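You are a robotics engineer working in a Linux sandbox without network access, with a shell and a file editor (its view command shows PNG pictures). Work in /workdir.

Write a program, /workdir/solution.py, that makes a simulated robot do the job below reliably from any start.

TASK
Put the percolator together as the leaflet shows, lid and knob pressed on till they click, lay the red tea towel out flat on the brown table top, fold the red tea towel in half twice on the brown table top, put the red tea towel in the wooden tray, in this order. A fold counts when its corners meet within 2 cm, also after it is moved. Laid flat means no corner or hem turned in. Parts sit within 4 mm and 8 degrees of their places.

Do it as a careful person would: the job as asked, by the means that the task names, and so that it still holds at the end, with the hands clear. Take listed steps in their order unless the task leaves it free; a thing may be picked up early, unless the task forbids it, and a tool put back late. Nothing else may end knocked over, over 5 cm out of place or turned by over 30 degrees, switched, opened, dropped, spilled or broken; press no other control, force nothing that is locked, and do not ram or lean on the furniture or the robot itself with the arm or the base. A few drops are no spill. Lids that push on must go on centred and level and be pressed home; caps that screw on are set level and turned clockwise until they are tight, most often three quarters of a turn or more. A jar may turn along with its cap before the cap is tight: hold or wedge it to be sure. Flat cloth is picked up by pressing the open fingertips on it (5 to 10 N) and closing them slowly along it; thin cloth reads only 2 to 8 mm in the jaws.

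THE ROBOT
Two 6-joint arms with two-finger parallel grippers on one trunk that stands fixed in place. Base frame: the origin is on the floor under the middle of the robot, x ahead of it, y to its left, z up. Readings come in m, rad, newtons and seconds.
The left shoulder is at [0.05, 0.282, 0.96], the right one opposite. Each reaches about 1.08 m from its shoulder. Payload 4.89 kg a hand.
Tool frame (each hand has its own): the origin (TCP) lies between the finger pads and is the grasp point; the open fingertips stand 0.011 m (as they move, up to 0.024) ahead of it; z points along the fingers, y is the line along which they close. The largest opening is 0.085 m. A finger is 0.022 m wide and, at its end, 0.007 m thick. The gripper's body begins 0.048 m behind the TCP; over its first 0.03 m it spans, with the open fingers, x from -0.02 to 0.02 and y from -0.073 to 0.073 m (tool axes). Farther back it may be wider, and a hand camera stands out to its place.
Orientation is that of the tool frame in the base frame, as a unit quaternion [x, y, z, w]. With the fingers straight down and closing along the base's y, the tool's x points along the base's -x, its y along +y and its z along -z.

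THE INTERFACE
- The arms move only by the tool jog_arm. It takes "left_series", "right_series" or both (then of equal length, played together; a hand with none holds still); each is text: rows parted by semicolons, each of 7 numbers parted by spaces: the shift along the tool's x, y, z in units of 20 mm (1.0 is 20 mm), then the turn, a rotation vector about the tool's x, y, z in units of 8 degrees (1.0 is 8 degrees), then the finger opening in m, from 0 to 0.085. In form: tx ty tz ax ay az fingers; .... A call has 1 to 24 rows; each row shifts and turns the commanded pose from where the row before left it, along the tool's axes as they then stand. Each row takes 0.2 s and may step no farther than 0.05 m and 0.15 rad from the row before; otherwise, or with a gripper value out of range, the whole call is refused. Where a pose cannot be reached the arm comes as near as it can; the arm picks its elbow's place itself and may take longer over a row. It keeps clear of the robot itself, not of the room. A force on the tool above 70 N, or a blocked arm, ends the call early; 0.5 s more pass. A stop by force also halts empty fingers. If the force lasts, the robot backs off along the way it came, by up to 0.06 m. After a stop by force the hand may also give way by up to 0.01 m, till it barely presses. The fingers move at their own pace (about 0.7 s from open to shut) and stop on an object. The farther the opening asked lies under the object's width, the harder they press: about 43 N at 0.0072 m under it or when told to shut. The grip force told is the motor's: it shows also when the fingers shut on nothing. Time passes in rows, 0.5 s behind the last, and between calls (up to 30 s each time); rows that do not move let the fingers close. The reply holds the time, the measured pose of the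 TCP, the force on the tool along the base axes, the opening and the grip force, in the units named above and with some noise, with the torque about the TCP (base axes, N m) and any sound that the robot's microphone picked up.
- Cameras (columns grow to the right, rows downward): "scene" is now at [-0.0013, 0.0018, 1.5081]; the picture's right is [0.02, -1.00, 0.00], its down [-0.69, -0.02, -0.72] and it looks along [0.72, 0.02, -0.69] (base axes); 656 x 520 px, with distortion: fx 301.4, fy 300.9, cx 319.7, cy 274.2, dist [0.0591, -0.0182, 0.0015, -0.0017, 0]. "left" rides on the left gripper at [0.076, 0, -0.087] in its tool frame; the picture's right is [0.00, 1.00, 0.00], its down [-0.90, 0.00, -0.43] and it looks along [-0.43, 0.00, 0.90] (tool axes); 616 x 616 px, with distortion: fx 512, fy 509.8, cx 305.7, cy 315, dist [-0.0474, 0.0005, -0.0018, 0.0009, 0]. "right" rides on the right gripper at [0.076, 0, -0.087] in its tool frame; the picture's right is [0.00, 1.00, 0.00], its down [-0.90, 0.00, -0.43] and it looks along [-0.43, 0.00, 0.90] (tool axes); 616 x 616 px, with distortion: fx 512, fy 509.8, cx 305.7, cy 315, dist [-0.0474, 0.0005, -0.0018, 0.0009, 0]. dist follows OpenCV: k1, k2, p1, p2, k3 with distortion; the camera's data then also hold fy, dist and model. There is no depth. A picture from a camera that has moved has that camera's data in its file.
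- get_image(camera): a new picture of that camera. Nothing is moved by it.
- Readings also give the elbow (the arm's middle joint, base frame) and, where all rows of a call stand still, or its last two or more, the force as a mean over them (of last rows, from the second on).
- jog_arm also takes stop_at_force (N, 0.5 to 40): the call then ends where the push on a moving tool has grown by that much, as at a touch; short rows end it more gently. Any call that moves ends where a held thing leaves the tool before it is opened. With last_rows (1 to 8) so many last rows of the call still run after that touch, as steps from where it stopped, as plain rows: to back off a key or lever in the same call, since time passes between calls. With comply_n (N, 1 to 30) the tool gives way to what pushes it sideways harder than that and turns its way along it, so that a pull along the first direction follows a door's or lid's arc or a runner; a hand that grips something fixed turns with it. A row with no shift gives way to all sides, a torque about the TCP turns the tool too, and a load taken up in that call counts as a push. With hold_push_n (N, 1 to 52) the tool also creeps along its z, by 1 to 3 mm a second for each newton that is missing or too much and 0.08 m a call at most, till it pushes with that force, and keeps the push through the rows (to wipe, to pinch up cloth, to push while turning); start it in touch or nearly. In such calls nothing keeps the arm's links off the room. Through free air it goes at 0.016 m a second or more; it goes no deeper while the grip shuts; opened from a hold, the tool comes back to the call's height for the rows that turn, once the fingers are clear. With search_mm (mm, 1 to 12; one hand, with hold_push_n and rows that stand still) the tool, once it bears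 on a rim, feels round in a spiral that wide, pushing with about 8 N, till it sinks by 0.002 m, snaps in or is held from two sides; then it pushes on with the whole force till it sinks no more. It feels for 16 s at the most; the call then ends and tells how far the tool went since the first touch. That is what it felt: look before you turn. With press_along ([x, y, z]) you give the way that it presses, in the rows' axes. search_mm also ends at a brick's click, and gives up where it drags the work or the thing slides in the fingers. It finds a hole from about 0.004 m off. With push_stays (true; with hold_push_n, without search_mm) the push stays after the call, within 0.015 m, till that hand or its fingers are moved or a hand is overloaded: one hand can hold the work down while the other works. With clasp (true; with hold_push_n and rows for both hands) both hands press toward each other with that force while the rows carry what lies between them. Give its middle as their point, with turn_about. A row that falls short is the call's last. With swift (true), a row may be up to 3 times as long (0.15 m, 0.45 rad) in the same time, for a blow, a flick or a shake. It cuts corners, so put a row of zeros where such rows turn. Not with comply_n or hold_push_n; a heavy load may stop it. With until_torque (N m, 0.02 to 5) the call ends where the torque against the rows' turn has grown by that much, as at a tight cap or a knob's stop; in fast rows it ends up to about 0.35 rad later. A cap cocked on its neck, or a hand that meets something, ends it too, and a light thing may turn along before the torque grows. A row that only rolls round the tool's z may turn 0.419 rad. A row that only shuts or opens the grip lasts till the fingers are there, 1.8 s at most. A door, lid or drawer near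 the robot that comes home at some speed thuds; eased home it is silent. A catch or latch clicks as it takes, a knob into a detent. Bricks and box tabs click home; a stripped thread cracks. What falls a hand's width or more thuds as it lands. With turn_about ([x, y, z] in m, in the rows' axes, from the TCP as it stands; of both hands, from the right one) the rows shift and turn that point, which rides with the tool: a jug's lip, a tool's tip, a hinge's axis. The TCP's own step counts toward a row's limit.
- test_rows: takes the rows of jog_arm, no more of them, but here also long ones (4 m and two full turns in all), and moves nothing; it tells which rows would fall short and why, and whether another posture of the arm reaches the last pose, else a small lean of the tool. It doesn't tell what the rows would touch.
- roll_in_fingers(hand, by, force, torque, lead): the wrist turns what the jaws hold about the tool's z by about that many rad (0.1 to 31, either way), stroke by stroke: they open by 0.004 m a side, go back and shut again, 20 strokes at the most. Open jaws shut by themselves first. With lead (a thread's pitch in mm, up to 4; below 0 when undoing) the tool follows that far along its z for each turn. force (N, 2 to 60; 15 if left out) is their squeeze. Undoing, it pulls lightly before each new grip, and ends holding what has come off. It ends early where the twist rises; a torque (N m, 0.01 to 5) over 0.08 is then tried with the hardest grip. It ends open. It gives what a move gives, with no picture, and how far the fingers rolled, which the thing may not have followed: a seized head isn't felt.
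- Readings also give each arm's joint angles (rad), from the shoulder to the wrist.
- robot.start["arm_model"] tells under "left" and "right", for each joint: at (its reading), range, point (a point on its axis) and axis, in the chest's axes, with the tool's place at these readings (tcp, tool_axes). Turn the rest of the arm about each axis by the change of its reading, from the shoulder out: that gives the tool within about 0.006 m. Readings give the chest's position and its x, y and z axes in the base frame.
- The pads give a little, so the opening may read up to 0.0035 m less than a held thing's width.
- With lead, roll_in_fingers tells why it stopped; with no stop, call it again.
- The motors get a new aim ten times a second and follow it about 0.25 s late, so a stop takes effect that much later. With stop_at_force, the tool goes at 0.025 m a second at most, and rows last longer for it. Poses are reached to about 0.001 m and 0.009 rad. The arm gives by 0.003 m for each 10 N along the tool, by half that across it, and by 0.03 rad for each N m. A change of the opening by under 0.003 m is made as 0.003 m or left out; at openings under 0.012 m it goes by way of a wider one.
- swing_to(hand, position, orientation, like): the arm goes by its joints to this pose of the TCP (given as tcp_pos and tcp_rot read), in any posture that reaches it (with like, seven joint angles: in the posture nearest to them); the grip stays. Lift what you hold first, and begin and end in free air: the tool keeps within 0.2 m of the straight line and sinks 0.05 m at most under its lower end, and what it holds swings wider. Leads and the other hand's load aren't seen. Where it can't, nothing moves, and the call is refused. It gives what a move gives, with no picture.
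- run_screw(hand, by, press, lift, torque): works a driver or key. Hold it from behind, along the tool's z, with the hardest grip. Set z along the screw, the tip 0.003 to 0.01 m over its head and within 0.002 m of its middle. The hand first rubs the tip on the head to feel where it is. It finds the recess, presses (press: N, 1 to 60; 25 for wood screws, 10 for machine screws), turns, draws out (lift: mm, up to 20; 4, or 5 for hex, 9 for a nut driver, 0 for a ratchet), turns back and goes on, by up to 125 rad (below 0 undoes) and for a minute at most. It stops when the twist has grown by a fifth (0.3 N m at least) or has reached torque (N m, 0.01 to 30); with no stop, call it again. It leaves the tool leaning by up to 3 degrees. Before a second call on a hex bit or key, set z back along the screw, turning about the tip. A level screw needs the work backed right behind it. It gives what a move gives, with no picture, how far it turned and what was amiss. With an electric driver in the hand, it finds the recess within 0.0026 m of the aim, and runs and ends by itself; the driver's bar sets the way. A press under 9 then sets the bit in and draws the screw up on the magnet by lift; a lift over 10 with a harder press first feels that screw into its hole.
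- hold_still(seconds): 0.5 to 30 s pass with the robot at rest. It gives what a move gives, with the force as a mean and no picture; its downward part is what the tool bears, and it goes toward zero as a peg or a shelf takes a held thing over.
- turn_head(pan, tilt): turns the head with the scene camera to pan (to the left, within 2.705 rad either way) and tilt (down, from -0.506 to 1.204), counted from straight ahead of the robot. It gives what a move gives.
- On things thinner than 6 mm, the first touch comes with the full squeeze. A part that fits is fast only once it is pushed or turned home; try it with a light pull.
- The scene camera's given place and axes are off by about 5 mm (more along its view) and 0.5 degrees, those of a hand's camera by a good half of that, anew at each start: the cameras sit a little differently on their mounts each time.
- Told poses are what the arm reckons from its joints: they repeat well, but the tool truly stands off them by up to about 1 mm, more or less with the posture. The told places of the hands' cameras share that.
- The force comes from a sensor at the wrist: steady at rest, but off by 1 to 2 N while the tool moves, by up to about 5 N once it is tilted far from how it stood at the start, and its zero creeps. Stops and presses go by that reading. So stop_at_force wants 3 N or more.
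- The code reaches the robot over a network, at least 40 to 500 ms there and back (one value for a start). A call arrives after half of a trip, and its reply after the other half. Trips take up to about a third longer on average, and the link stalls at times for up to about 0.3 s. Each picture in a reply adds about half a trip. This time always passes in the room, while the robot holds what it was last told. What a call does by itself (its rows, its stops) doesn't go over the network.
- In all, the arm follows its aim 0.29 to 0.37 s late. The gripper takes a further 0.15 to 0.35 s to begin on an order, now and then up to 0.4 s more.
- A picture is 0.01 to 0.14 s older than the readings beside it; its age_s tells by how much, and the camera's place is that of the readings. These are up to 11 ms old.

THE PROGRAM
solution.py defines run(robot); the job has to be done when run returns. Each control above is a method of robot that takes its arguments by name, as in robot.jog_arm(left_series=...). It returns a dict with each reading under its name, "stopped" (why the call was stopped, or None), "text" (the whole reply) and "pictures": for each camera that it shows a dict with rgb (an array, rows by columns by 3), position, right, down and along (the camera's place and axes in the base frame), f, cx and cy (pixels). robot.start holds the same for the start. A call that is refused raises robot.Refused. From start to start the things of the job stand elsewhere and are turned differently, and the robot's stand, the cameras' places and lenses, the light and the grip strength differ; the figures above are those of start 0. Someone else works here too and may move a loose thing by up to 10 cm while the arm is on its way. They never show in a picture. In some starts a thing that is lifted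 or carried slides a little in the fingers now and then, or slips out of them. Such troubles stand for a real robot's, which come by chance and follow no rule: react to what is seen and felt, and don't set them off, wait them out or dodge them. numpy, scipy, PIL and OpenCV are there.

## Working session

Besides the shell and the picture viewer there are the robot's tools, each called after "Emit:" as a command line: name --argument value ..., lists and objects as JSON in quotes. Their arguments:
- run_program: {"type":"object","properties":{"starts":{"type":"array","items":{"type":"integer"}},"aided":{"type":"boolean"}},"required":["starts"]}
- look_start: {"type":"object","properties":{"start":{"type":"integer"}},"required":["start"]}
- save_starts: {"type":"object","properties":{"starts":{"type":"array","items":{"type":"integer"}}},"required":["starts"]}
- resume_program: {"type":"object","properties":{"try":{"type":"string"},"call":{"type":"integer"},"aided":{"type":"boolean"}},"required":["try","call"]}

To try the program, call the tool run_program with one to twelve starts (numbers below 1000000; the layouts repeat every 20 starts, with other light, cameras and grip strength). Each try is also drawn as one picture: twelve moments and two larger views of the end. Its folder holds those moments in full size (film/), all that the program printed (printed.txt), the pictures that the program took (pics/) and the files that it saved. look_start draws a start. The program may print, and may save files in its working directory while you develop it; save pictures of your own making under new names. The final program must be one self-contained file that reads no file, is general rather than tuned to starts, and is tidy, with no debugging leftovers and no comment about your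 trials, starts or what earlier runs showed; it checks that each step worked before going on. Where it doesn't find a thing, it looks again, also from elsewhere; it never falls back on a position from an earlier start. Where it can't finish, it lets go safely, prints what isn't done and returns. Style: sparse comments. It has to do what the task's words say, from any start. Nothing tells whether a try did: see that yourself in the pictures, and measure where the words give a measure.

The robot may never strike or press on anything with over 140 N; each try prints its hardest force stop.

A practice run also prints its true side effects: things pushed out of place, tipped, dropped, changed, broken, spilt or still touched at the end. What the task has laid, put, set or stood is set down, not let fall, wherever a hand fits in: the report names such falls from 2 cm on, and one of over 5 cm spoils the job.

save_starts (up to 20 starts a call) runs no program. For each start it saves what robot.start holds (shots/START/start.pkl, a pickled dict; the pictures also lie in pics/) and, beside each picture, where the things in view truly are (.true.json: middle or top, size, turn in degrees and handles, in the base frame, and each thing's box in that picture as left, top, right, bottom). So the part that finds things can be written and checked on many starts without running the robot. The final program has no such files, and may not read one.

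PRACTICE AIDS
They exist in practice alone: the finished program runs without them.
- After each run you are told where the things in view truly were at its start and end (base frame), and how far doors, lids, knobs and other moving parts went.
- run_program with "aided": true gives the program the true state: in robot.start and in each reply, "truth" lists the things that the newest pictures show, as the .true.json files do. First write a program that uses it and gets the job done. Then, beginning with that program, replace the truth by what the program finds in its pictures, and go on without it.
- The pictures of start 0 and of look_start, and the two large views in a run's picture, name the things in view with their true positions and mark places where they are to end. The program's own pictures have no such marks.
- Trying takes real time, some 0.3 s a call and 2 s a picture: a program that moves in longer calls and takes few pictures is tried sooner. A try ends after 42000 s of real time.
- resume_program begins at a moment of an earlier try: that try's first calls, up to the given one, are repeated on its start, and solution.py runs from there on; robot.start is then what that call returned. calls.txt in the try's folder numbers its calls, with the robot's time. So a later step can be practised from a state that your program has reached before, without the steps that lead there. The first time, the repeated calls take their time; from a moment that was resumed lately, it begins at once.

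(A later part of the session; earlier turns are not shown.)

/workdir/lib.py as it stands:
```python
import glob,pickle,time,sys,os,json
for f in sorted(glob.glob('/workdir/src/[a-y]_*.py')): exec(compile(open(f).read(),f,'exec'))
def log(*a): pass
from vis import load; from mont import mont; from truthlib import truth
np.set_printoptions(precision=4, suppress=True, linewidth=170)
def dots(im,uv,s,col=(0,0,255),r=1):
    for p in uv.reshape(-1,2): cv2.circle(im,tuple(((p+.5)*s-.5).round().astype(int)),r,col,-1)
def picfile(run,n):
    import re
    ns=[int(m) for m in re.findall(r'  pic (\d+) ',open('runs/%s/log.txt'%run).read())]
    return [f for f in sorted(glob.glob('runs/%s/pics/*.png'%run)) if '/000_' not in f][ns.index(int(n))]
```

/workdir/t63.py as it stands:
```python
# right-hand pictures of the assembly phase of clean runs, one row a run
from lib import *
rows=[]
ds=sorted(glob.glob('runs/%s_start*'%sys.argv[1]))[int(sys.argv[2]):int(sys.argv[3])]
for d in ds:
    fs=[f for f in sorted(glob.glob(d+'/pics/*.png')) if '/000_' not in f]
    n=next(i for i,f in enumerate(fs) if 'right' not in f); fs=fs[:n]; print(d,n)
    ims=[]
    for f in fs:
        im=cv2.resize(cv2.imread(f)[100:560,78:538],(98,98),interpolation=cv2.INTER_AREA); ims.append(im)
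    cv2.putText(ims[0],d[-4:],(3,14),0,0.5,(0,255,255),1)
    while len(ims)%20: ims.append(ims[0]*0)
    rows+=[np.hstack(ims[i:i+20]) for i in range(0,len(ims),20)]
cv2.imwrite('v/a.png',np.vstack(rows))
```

View /workdir/v/a.png

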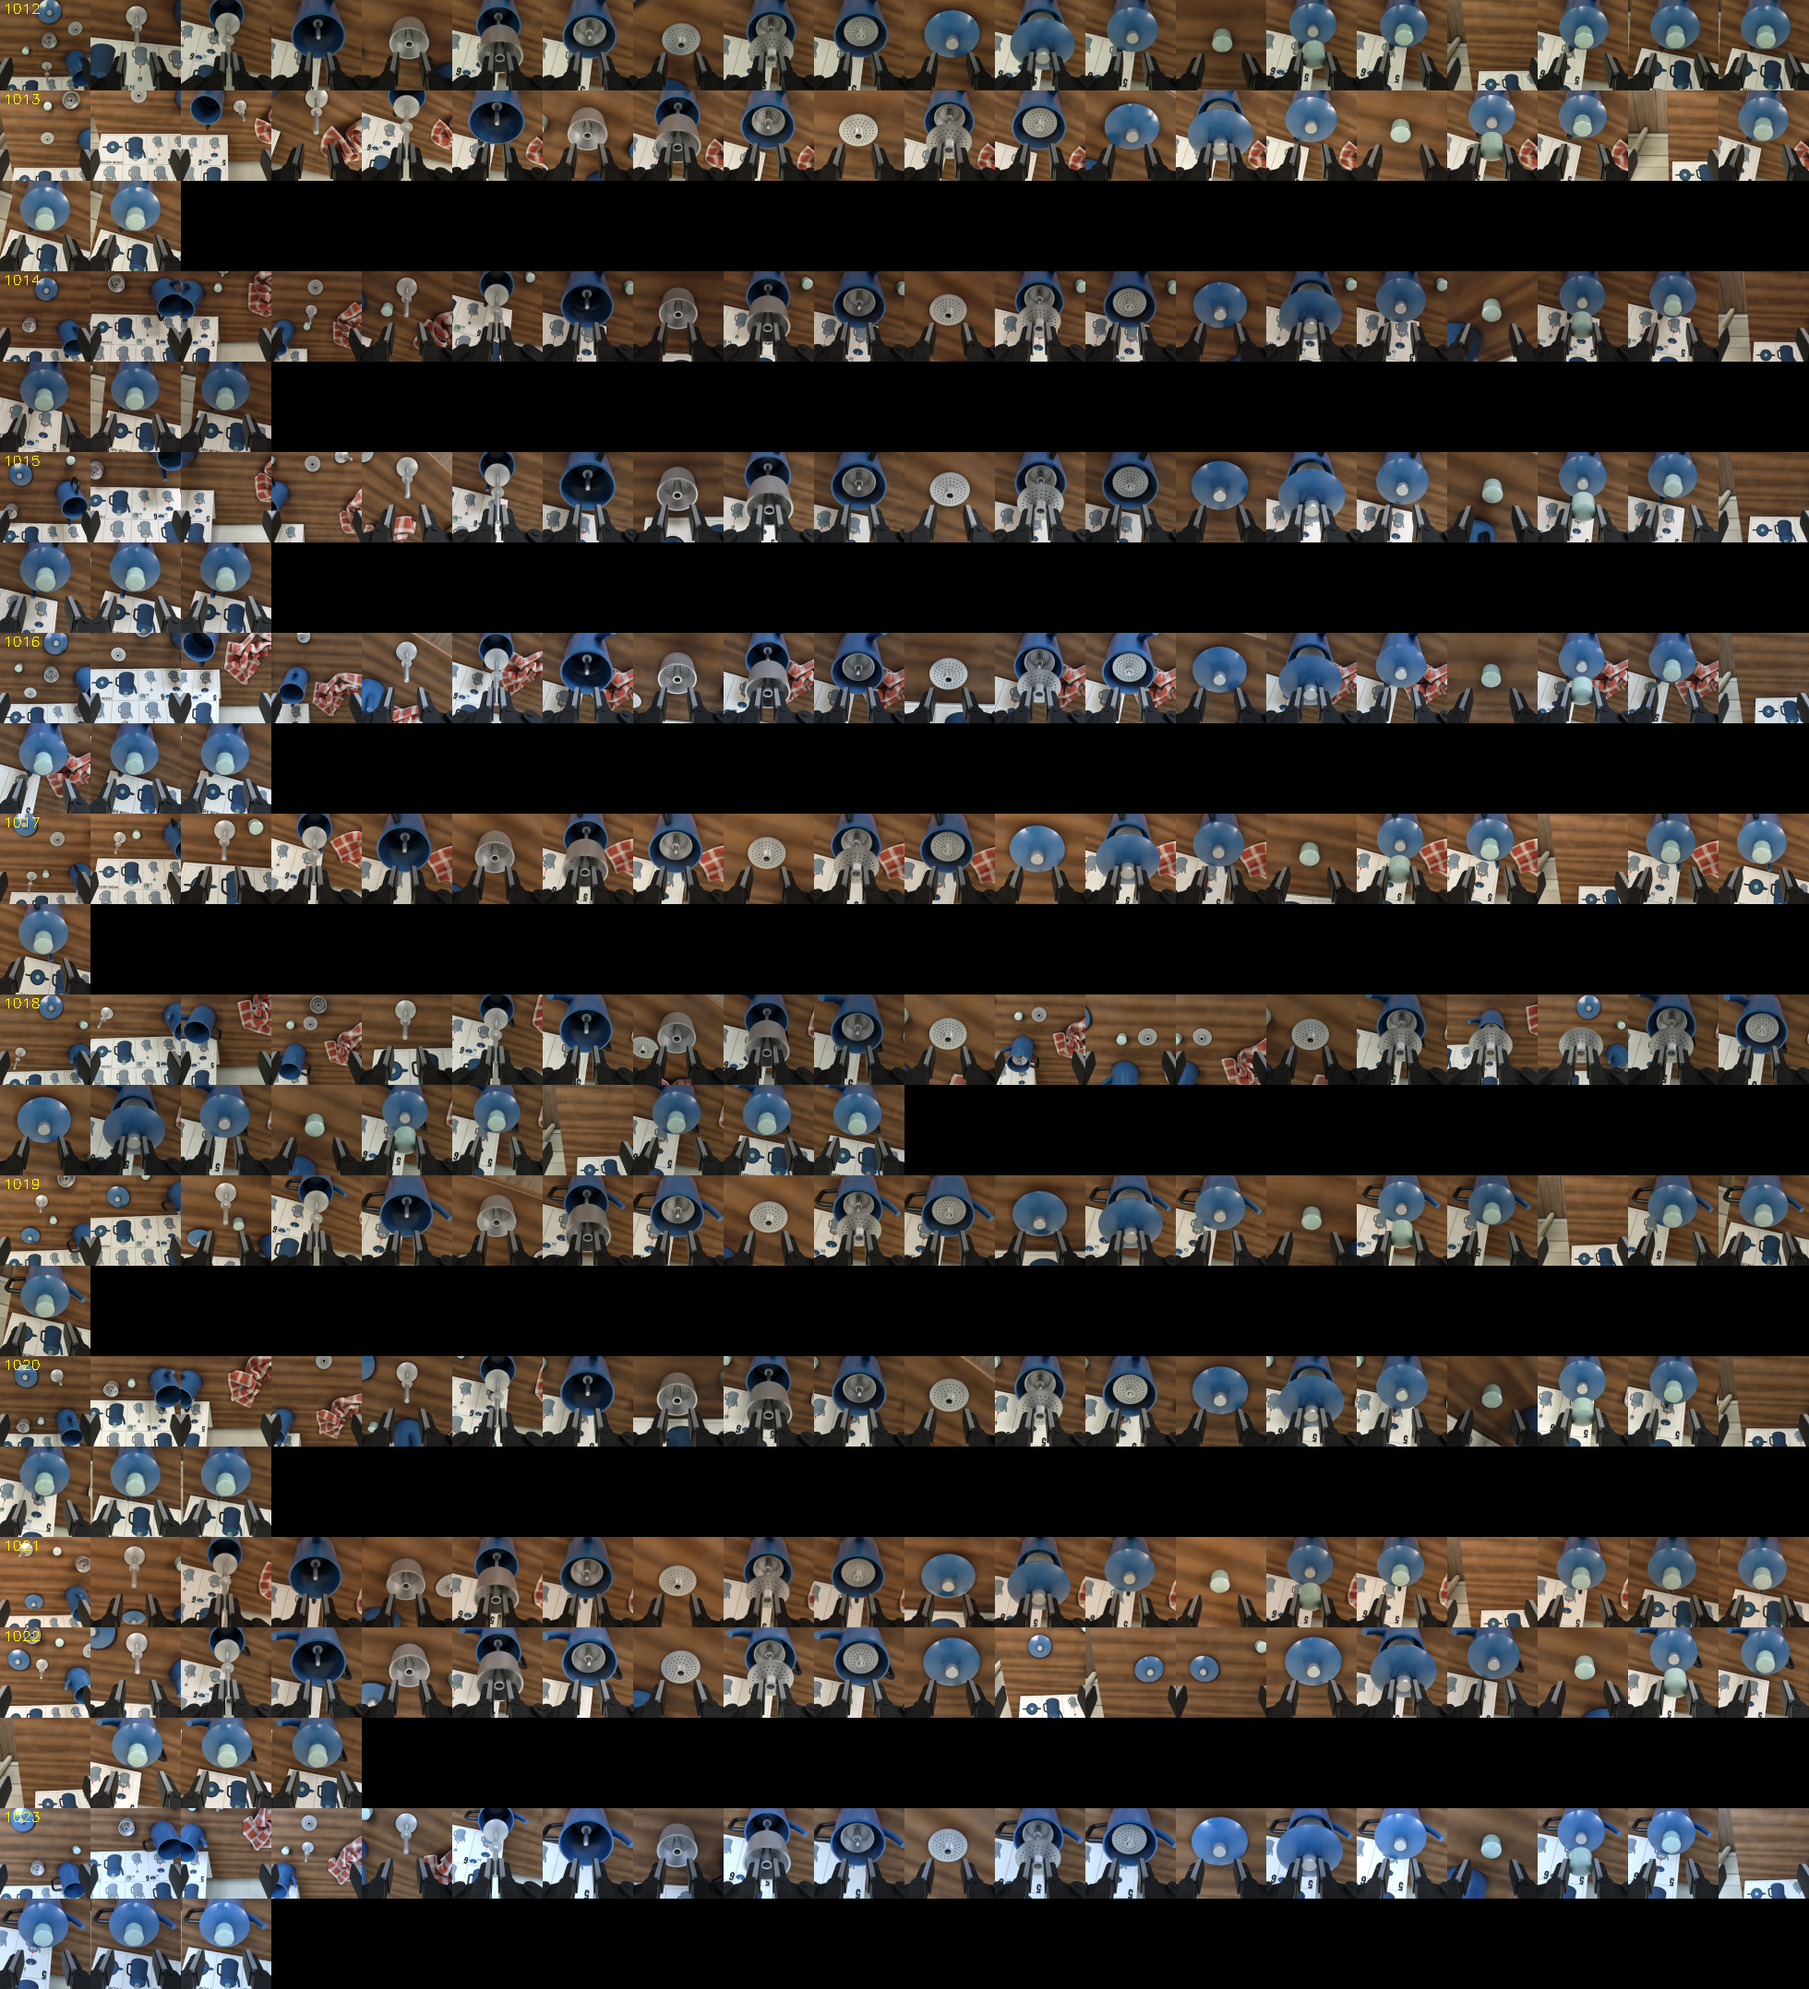

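```bash
cd /workdir; sed -n 1,105p solution.py; sed -n '/^# Seeing the parts\|^# The percolator/,/^# Putting the percolator/p' solution.py | head -330; grep -n "^#\|  # " solution.py
```

```text
"""Puts the percolator together, then spreads the tea towel, folds it twice and lays it in the tray."""
from collections import namedtuple
from contextlib import suppress
from copy import copy
from itertools import islice, product

import cv2
import numpy as np
from scipy import ndimage as ndi
from scipy.spatial.transform import Rotation as Rot

TABLE, FRONT = 0.74, 0.6
X, Y, UP = np.eye(3)
DOWN = np.diag([-1.0, 1.0, -1.0])
OPEN = 0.085


class Trouble(Exception):
    pass


def norm(v):
    return np.linalg.norm(v, axis=-1)


def unit(v):
    v = np.asarray(v, float)
    return v / (norm(v)[..., None] + 1e-12)


def cross(a, b):
    return a[..., 0] * b[..., 1] - a[..., 1] * b[..., 0]


def left_of(v):
    return np.stack([-v[..., 1], v[..., 0]], -1)


def heading(v):
    return np.degrees(np.arctan2(v[1], v[0]))


def toward(degrees):
    a = np.radians(degrees)
    return np.stack([np.cos(a), np.sin(a)], -1)


def at(xy, height=0.0):
    return np.array([xy[0], xy[1], TABLE + height])


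def turn(axis, degrees):
    return Rot.from_rotvec(np.radians(degrees) * unit(axis)).as_matrix()


def tipped_to(axis):
    """The least turn that takes the vertical to this axis."""
    return Rot.align_vectors([axis], [UP])[0].as_matrix()


def tool(yaw=0.0, lean=0.0, roll=0.0):
    """Fingers down, tipped by lean toward the heading yaw, and rolled about their own line."""
    return turn(UP, yaw) @ turn(Y, -lean) @ turn(UP, roll) @ DOWN


def tip_ahead(width):
    return np.sqrt(0.0575 ** 2 - (width / 2 - 0.0055) ** 2) - 0.033


def tip_drop(R, width):
    """How far the lowest point of the rounded fingertips lies under the TCP."""
    return -R[2, 2] * (tip_ahead(width) - 0.004) + 0.004 + 0.007 * abs(R[2, 0]) + (width / 2 + 0.006) * abs(R[2, 1])


class Chain:
    """An arm's kinematics."""

    def __init__(self, model, chest):
        self.used = [i for i, a in enumerate(model["axis"]) if np.any(a)]
        self.zero, self.range, point, axis = (np.array(model[k], float)[self.used] for k in ("at", "range", "point", "axis"))
        self.point, self.axis = point + chest, unit(axis)
        self.tcp = np.array(model["tcp"]) + chest
        self.axes = Rot.from_matrix(np.array(model["tool_axes"]).T).as_matrix()

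    def forward(self, q):
        R, t, points, axes = np.eye(3), np.zeros(3), [], []
        for T, p, a in zip(Rot.from_rotvec(self.axis * (q - self.zero)[:, None]).as_matrix(), self.point, self.axis):
            points.append(R @ p + t)
            axes.append(R @ a)
            t, R = t + R @ (p - T @ p), R @ T
        return R @ self.tcp + t, R @ self.axes, np.array(points), np.array(axes)

    def solve(self, pos, R, q):
        """Joint angles near q for the pose, or None where it is out of reach, close to a singular posture or the wrist meets the table."""
        for _ in range(25):
            p0, R0, points, axes = self.forward(q)
            miss = np.r_[pos - p0, 0.3 * Rot.from_matrix(R @ R0.T).as_rotvec()]
            J = np.vstack([np.cross(axes, p0 - points).T, 0.3 * axes.T])
            if norm(miss) < 5e-4:
                room = norm(np.maximum([(FRONT - x, z - TABLE) for x, _, z in points[3:5]], 0)).min()
                return q if abs(q[2]) > 0.3 and abs(np.sin(q[4])) > 0.3 and room > 0.095 else None
            step = np.linalg.solve(J.T @ J + 1e-4 * np.eye(len(q)), J.T @ miss)
            q = np.clip(q + step * min(1, 0.4 / np.abs(step).max()), self.range[:, 0] + 0.06, self.range[:, 1] - 0.06)
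        return None

# The percolator's parts as the cameras see them

# rings: (radius, height, polarity, whole); walls: (radius, height) at both ends; paint: (radius, height) of a plain ring;
# steepest: the tilt up to which these edges show
Shape = namedtuple("Shape", "name colour radius top rings walls paint steepest", defaults=[0.6])
POT = Shape("pot", "blue", 0.05, 0.125, [(0.043, 0.125, 0, True), (0.0398, 0.125, -1, True), (0.05, 0.0, 0, False)],
            [(0.0497, 0.005, 0.0433, 0.12)], (0.036, 0.118))
STEM = Shape("pump stem", "grey", 0.025, 0.116, [(0.025, 0.0035, 1, True), (0.01, 0.061, 0, True), (0.0038, 0.1152, 0, True)],
             [(0.004, 0.072, 0.004, 0.112)], (0.017, 0.004))
BASKET = Shape("basket", "grey", 0.029, 0.038, [(0.029, 0.038, 1, True), (0.0263, 0.038, -1, True), (0.007, 0.037, 1, True),
                                                (0.0044, 0.037, -1, True), (0.029, 0.0, 0, False)], [], (0.02, 0.03))
DISC = Shape("spreader disc", "grey", 0.03, 0.014, [(0.0297, 0.0033, 1, True), (0.008, 0.014, 0, True), (0.0044, 0.014, -1, True)],
             [], (0.026, 0.003))
LID = Shape("lid", "blue", 0.045, 0.029, [(0.0445, 0.0094, 0, True), (0.009, 0.029, 0, True)], [], (0.033, 0.013))
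KNOB = Shape("knob", "green", 0.015, 0.026, [(0.015, 0.023, 1, True), (0.015, 0.0, 0, False)], [(0.015, 0.003, 0.015, 0.02)],
             (0.008, 0.024))
FALLEN_STEM = STEM._replace(rings=[(0.025, 0.0, 0, False), (0.025, 0.0037, 0, False), (0.025, 0.0018, 0, True), (0.01, 0.06, 0, True)],
                            walls=[(0.004, h, 0.004, h + 0.02) for h in (0.014, 0.035, 0.072, 0.094)],
                            paint=(0, (0.06, 0.015, 0.11, 0.04, 0.085, 0.003)), steepest=1.85)
STEM_TOP = STEM._replace(rings=STEM.rings[1:], walls=FALLEN_STEM.walls[2:], paint=(0, np.linspace(0.075, 0.112, 6)))
PARTS = [STEM, BASKET, DISC, LID, KNOB]
# For the barrel-shaped parts: the radius of the mouth, whether it is at the top, and the share of its rim that has to show
MOUTHS = {BASKET.name: (0.0263, True, 0.41), KNOB.name: (0.0104, False, 0.52)}
Pose = namedtuple("Pose", "foot axis share")
WOOD = (0.31, 0.37)


def looks_of(shape):
    """The shapes by which a part is known however it lies."""
    r, top = shape.radius, shape.top
    barrel = shape._replace(rings=[(r, top, 0, True), (r, 0, 0, False)], walls=[(r, 0.003, r, top - 0.003)],
                            paint=(0.4 * top, top / 2), steepest=1.6)
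    return {STEM.name: [FALLEN_STEM], BASKET.name: [BASKET, barrel], KNOB.name: [barrel]}.get(shape.name, [shape])


def pot_hull(foot):
    return np.array([foot + [*(r * toward(a)), h] for a in range(0, 360, 15) for r, h in ((0.05, 0), (0.044, 0.127), (0.01, 0.148))])


def edges_of(shape, foot, axis, eye, density=1.0):
    """The edges of a round thing that show from the eye; foot and axis may be arrays."""
    foot, axis = np.asarray(foot, float)[..., None, :], axis[..., None, :]
    above = ((eye - foot) * axis).sum(-1)
    u = unit(eye - foot - above[..., None] * axis)
    v = np.cross(axis, u)
    points, tangents, polarity = [], [], []
    for radius, height, sign, whole in shape.rings:
        count = int(density * (12 + 1100 * radius))
        a = (np.linspace(0, 2 * np.pi, count, endpoint=False) if whole else np.linspace(-1.1, 1.1, count // 2))[:, None]
        points.append(foot + height * axis + radius * (np.cos(a) * u + np.sin(a) * v))
        tangents.append(np.cos(a) * v - np.sin(a) * u)
        polarity += [sign] * len(a)
    for r0, h0, r1, h1 in shape.walls:
        t = np.linspace(0, 1, int(8 * density))[:, None]
        radius, height = r0 + (r1 - r0) * t, h0 + (h1 - h0) * t
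        slant = np.clip((r0 + (r1 - r0) / (h1 - h0) * (above - h0)) / ((eye - foot) * u).sum(-1), -0.9, 0.9)[..., None]
        for side in (1, -1):
            points.append(foot + height * axis + radius * (slant * u + side * np.sqrt(1 - slant ** 2) * v))
            tangents.append(np.broadcast_to(axis, points[-1].shape))
            polarity += [0] * len(t)
    return np.concatenate(points, -2), np.concatenate(tangents, -2), np.array(polarity)


def fit_shape(view, shape, foot, axis=UP, shift=0.004, lift=0.0006, tilt=1e-4):
    top, axes = foot + shape.top * axis, tipped_to(axis)

    def pose(x):
        leaning = axes @ Rot.from_rotvec([x[3], x[4], 0]).apply(UP)
        return top + x[:3] - shape.top * leaning, leaning

    x, share = fit_edges(view, lambda y: edges_of(shape, *pose(y), view.pos), np.zeros(5), [shift, shift, lift, tilt, tilt])
    return Pose(*pose(x), share)


def edge_scores(view, shape, feet, axis=UP, span=1.5):
    points, tangents, polarity = edges_of(shape, feet, axis, view.pos, 0.5)
    uv, n = view.normals(points, tangents)
    seen = view.sees(uv)
    return (np.minimum(view.steps(uv, n, polarity, span), 1.0) * seen).sum(-1) / np.maximum(seen.sum(-1), 0.6 * seen.shape[-1])


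def balanced(view):
    """Redness, yellowness and lightness, less the colour cast that the table top shows."""
    red, yellow, light = chroma(view.rgb, 1.5)
    uv = view.project(grid((FRONT + 0.01, 1.0), (-0.5, 0.2), (TABLE, TABLE), 0.01))
    wood = sample(np.dstack([red, yellow]), uv)[view.sees(uv)] - WOOD
    wood = wood[np.abs(wood).max(1, initial=0) < 0.25]
    cast = np.median(wood, 0) if len(wood) > 30 else (0, 0)
    return red - cast[0], yellow - cast[1], light


def painted(view, colour):
    red, yellow, _ = balanced(view)
    if colour == "blue":
        return (red + yellow < -0.25).astype(np.float32)
    pale = (np.abs(yellow) < 0.22) & (red > -0.3)
    return (pale & (red < (0.04 if colour == "green" else 0.22))).astype(np.float32)


def best_fit(view, shape, feet, gap, tries=3, span=1.5, axis=UP, **freedom):
    """Fits the shape from the most promising of these places."""
    best = Pose(np.zeros(3), UP, 0.0)
    scores = edge_scores(view, shape, feet, axis, span) if len(feet) else np.zeros(1)
    for _ in range(tries):
        if scores.max() < 0.2:
            break
        foot = feet[scores.argmax()]
        best = max(best, fit_shape(view, shape, foot, axis, **freedom), key=lambda p: p.share)
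        scores = scores * (norm(feet - foot) > gap)
    return best


def grid(xs, ys, zs, step):
    return np.stack(np.meshgrid(*(np.arange(lo, hi + 1e-6, step) for lo, hi in (xs, ys, zs))), -1).reshape(-1, 3)


def find_on_table(view, shape, xs, ys, height=0.0):
    step = np.clip(0.006 * (view.pos[2] - TABLE - height - shape.top), 0.001, 0.0025)
    feet = grid(xs, ys, [TABLE + height] * 2, step)
    uv = view.project(feet[:, None] + np.c_[shape.paint[0] * toward(np.arange(0, 360, 45)), np.full(8, shape.paint[1])])
    seen = view.sees(uv)
    feet = feet[(sample(painted(view, shape.colour), uv) * seen).sum(1) > np.maximum(0.55 * seen.sum(1), 2.5)]
    return best_fit(view, shape, feet, 0.005, 5)


def find_fallen(views, shape, xs, ys, heights, posts=()):
    """Finds a part that leans, with its lowest point between these heights and its foot on no post, by sifting ever closer guesses."""
    def poses(guesses):
        tilt = norm(guesses[..., 3:])[..., None]
        axis = np.concatenate([unit(guesses[..., 3:]) * np.sin(tilt), np.cos(tilt)], -1)
        return guesses[..., :3] + UP * shape.radius * np.sin(tilt), axis

    def scores(guesses, span):
        return sum(edge_scores(view, shape, *poses(guesses), span) for view in views)

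    random, steepest = np.random.default_rng(0), shape.steepest
    lo, hi = np.array([xs, ys, np.add(heights, TABLE), (-steepest, steepest), (-steepest, steepest)]).T
    guesses = random.uniform(lo, hi, (2000000, 5))
    guesses = guesses[norm(guesses[:, 3:]) < steepest]
    paint = cv2.dilate(painted(views[0], shape.colour), None, iterations=2) * views[0].mask
    for angle, height in np.broadcast(range(0, 360, 60), shape.paint[1]):
        foot, axis = poses(guesses)
        if len(guesses):
            guesses = guesses[sample(paint, views[0].project(foot + height * axis + [*(shape.paint[0] * toward(angle)), 0])) > 0]
    for x, y, radius, _ in posts:
        guesses = guesses[norm(guesses[:, :2] - (x, y)) > radius]
    if not len(guesses):
        return Pose(np.zeros(3), UP, 0.0)
    guesses = guesses[np.argsort(-scores(guesses[:10000], 4))[:256]]
    for span in (4, 4, 3, 2.5, 2, 1.5, 1, 1, 1):
        noise = random.normal(size=(len(guesses), 60, 5)) * random.uniform(size=(60, 1)) * [1, 1, 1, *[1 / max(shape.top, 0.03)] * 2]
        trials = np.clip(guesses[:, None] + 0.0007 * span * noise, lo, hi)
        score = scores(trials, span)
        guesses = trials[np.arange(len(trials)), score.argmax(1)][np.argsort(-score.max(1))[:len(trials) // 2 + 1]]
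    foot, axis = poses(guesses[0])
    return Pose(foot, axis, np.mean([fit_shape(view, shape, foot, axis, 0.0006).share for view in views]))


def other_end(shape, pose):
    return Pose(pose.foot + shape.top * pose.axis, -pose.axis, pose.share)


def right_way_round(view, shape, pose):
    """The pose of a barrel-shaped part, by whether its mouth shows at the end that faces the camera."""
    if (view.pos - pose.foot) @ pose.axis < 0:
        pose = other_end(shape, pose)
    radius, on_top, least = MOUTHS[shape.name]
    feet = pose.foot + grid((-0.004, 0.004), (-0.004, 0.004), (-0.004, 0.004), 0.001)
    mouth = best_fit(view, shape._replace(rings=[(radius, shape.top, -1, True)], walls=[]), feet, 0.002, axis=pose.axis, shift=0.001, tilt=0.08)
    return pose if (mouth.share > least) == on_top else other_end(shape, pose)


# Moving the robot

def axes_of(angles):
    return Rot.from_rotvec(angles[:3], degrees=True).as_matrix() @ tool(angles[3])


class Rig:
    def __init__(self, robot):
        self.robot, self.reply, self.snaps = robot, robot.start, 0
        self.left, self.right = Hand(self, "left"), Hand(self, "right")

    def play(self, paths, **options):
        """Sends rows of (place, axes, opening) for one hand or both; True if nothing stopped them."""
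        last = {hand: (hand.pos, hand.R) for hand in paths}
        count = len(next(iter(paths.values())))
        size = int(np.ceil(count / np.ceil(count / 24)))
        for first in range(0, count, size):
            series = {}
            for hand, path in paths.items():
                rows = []
                for pos, R, hand.asked in path[first:first + size]:
                    pos0, R0 = last[hand]
                    spin = Rot.from_matrix(R0.T @ R).as_rotvec(degrees=True)
                    rows.append(" ".join("%.5f" % v for v in (*(R0.T @ (pos - pos0) / 0.02), *(spin / 8), hand.asked)))
                    last[hand] = pos, R
                series[hand.name + "_series"] = "; ".join(rows)
            self.reply = self.robot.jog_arm(**series, **options)
            self.snaps += "snap" in self.reply["text"]
            if self.reply["stopped"] or "out of reach" in self.reply["text"]:
                return False
        return True

    def glide(self, routes, speed=0.22, ease=0.4, **options):
        """Leads the hands together through their waypoints (place, axes, opening); what is None or left out stays."""
        knots = {}
        for hand, route in routes.items():
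            knots[hand] = [(hand.pos, hand.R, hand.asked)]
            for stop in route:
                knots[hand].append(tuple(old if new is None else new for old, new in zip(knots[hand][-1], (*stop, None, None))))
        poses = {hand: np.array([np.r_[pos, hand.angles(pos, R)] for pos, R, _ in k]) for hand, k in knots.items()}
        steps = np.diff(list(poses.values()), axis=1)
        legs = np.maximum(norm(steps[..., :3]) / speed, (norm(steps[..., 3:6]) + np.abs(steps[..., 6])) / 40).max(0) + 1e-3
        count = int(np.ceil((legs.sum() + ease) / 0.2))
        pace = np.minimum(1, np.minimum(np.arange(count) + 0.5, count - 0.5 - np.arange(count)) * 0.2 / max(ease, 1e-3))
        pace = pace if pace.sum() * 0.2 >= legs.sum() else np.ones(count)
        along = np.interp(np.cumsum(pace) / pace.sum() * legs.sum(), np.r_[0, np.cumsum(legs)], np.arange(len(legs) + 1))
        paths = {hand: [] for hand in routes}
        for hand, k in poses.items():
            for s in along:
                i = min(int(s), len(legs) - 1)
                x = k[i] + (k[i + 1] - k[i]) * (s - i)
                paths[hand].append((x[:3], axes_of(x[3:]), knots[hand][i + 1][2]))
        return self.play(paths, **options)

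    def wait(self, seconds=0.5):
        self.reply = self.robot.hold_still(seconds=seconds)

    def scene(self):
        return View(self.robot.get_image(camera="scene")["pictures"]["scene"])


class Hand:
    def __init__(self, rig, name):
        self.rig, self.name, self.asked = rig, name, OPEN
        self.side = 1 if name == "left" else -1
        self.chain = Chain(rig.reply["arm_model"][name], np.array(rig.reply["chest position"]))
        self.seat = camera_seat(rig.reply["pictures"][name])

    def reading(self, key):
        return np.array(self.rig.reply[self.name + "_" + key], float)

    pos = property(lambda self: self.reading("tcp_pos"))
    R = property(lambda self: Rot.from_quat(self.reading("tcp_rot")).as_matrix())
    width = property(lambda self: float(self.reading("width")))
    force = property(lambda self: self.reading("contact_force"))

    def look(self):
        picture = self.rig.robot.get_image(camera=self.name)["pictures"][self.name]
        if self.seat is None and self.width > OPEN - 0.001:
            self.seat = camera_seat(picture)
        return hand_view(picture, self.seat or (MOUNT_AT, MOUNT), self.width)

    def bearing(self, xy):
        return heading(np.asarray(xy[:2]) - self.chain.point[0, :2])

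    def angles(self, pos, R):
        """The axes as a tilt (rotation vector) after a yaw, in degrees; the yaw is counted the way the wrist gets there."""
        tilt = Rot.align_vectors([R[:, 2]], [-UP])[0]
        middle = self.bearing(pos) + 10 * self.side
        return np.r_[tilt.as_rotvec(degrees=True), middle + (heading(tilt.inv().apply(-R[:, 0])) - middle + 180) % 360 - 180]

    def reaches(self, *poses):
        q = self.reading("joint angles")[self.chain.used]
        for pos, R in poses:
            roll = self.side * (self.angles(pos, R)[3] - self.bearing(pos)) - 10
            q = self.chain.solve(pos, R, np.r_[q[:5], np.radians(roll)])
            if q is None or abs(roll) > 168:
                return False
        return True

    def leaning(self, pos, R):
        """The pose, with the fingers tipped away from the shoulder as far as the reach asks."""
        axis = np.r_[-left_of(toward(self.bearing(pos))), 0]
        tipped = [turn(axis, lean) @ R for lean in range(0, 50, 8)]
        return pos, next((T for T in tipped if self.reaches((pos, T))), tipped[-1])

    def move(self, *route, **options):
        return self.rig.glide({self: route}, **options)

    def shift(self, by, **options):
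        return self.move((self.pos + by,), **options)

    def settle(self, pos, R):
        self.move((pos, R), speed=0.12)
        if norm(self.pos - pos) > 0.0012:
            self.move((pos, R), speed=0.12, ease=0.2)

    def feel(self, pos, speed=0.025, force=4):
        """Goes straight toward pos; True if it got there without a touch."""
        return self.move((pos,), speed=speed, ease=0, stop_at_force=force)

    def bear(self, force):
        """Rises or sinks a little, till the wrist reads this upward force; True if it does."""
        for _ in range(3):
            extra = self.force[2] - force
            if abs(extra) < 1.2:
                break
            self.shift(UP * 0.00055 * extra, speed=0.03, ease=0.2)
        return abs(self.force[2] - force) < 1.5

    def grip(self, width):
        self.rig.play({self: [(self.pos, self.R, width)]})
        return self.width


# Putting the percolator together
107:# Cameras
244:# The percolator's parts as the cameras see them
246:# rings: (radius, height, polarity, whole); walls: (radius, height) at both ends; paint: (radius, height) of a plain ring;
247:# steepest: the tilt up to which these edges show
265:# For the barrel-shaped parts: the radius of the mouth, whether it is at the top, and the share of its rim that has to show
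416:# Moving the robot
551:# Putting the percolator together
553:# grip: the width held; opening: the jaws before and after; tips: the fingertips' height over the part's foot;
554:# entry, seat: the height of its foot over the table where it meets its place and where it is home
561:# For the parts that can tip over: the tilt at which they lie, and their grips as (height on the axis, width, roll of the hand)
966:# Seeing the towel and the tray
1290:# Handling cloth
1293:# spot: where the jaws shut; sweep: how far they travel to it while they shut; R: the tool's axes; span: the opening before;
1294:# rise: how much higher the inner finger stands than the outer one, which travels
1539:# Spreading, folding and putting away the towel
1644:            # Held by a diagonal, it lies double: the hand that stays is the one to which the upper layer's long hem runs.
1666:        # Laid away by its near hem it is turned over, so that what was tucked under comes to lie on top.
```

```bash
cd /workdir && cmp solution.py clean_v2.py
```

```text
(no output)
```

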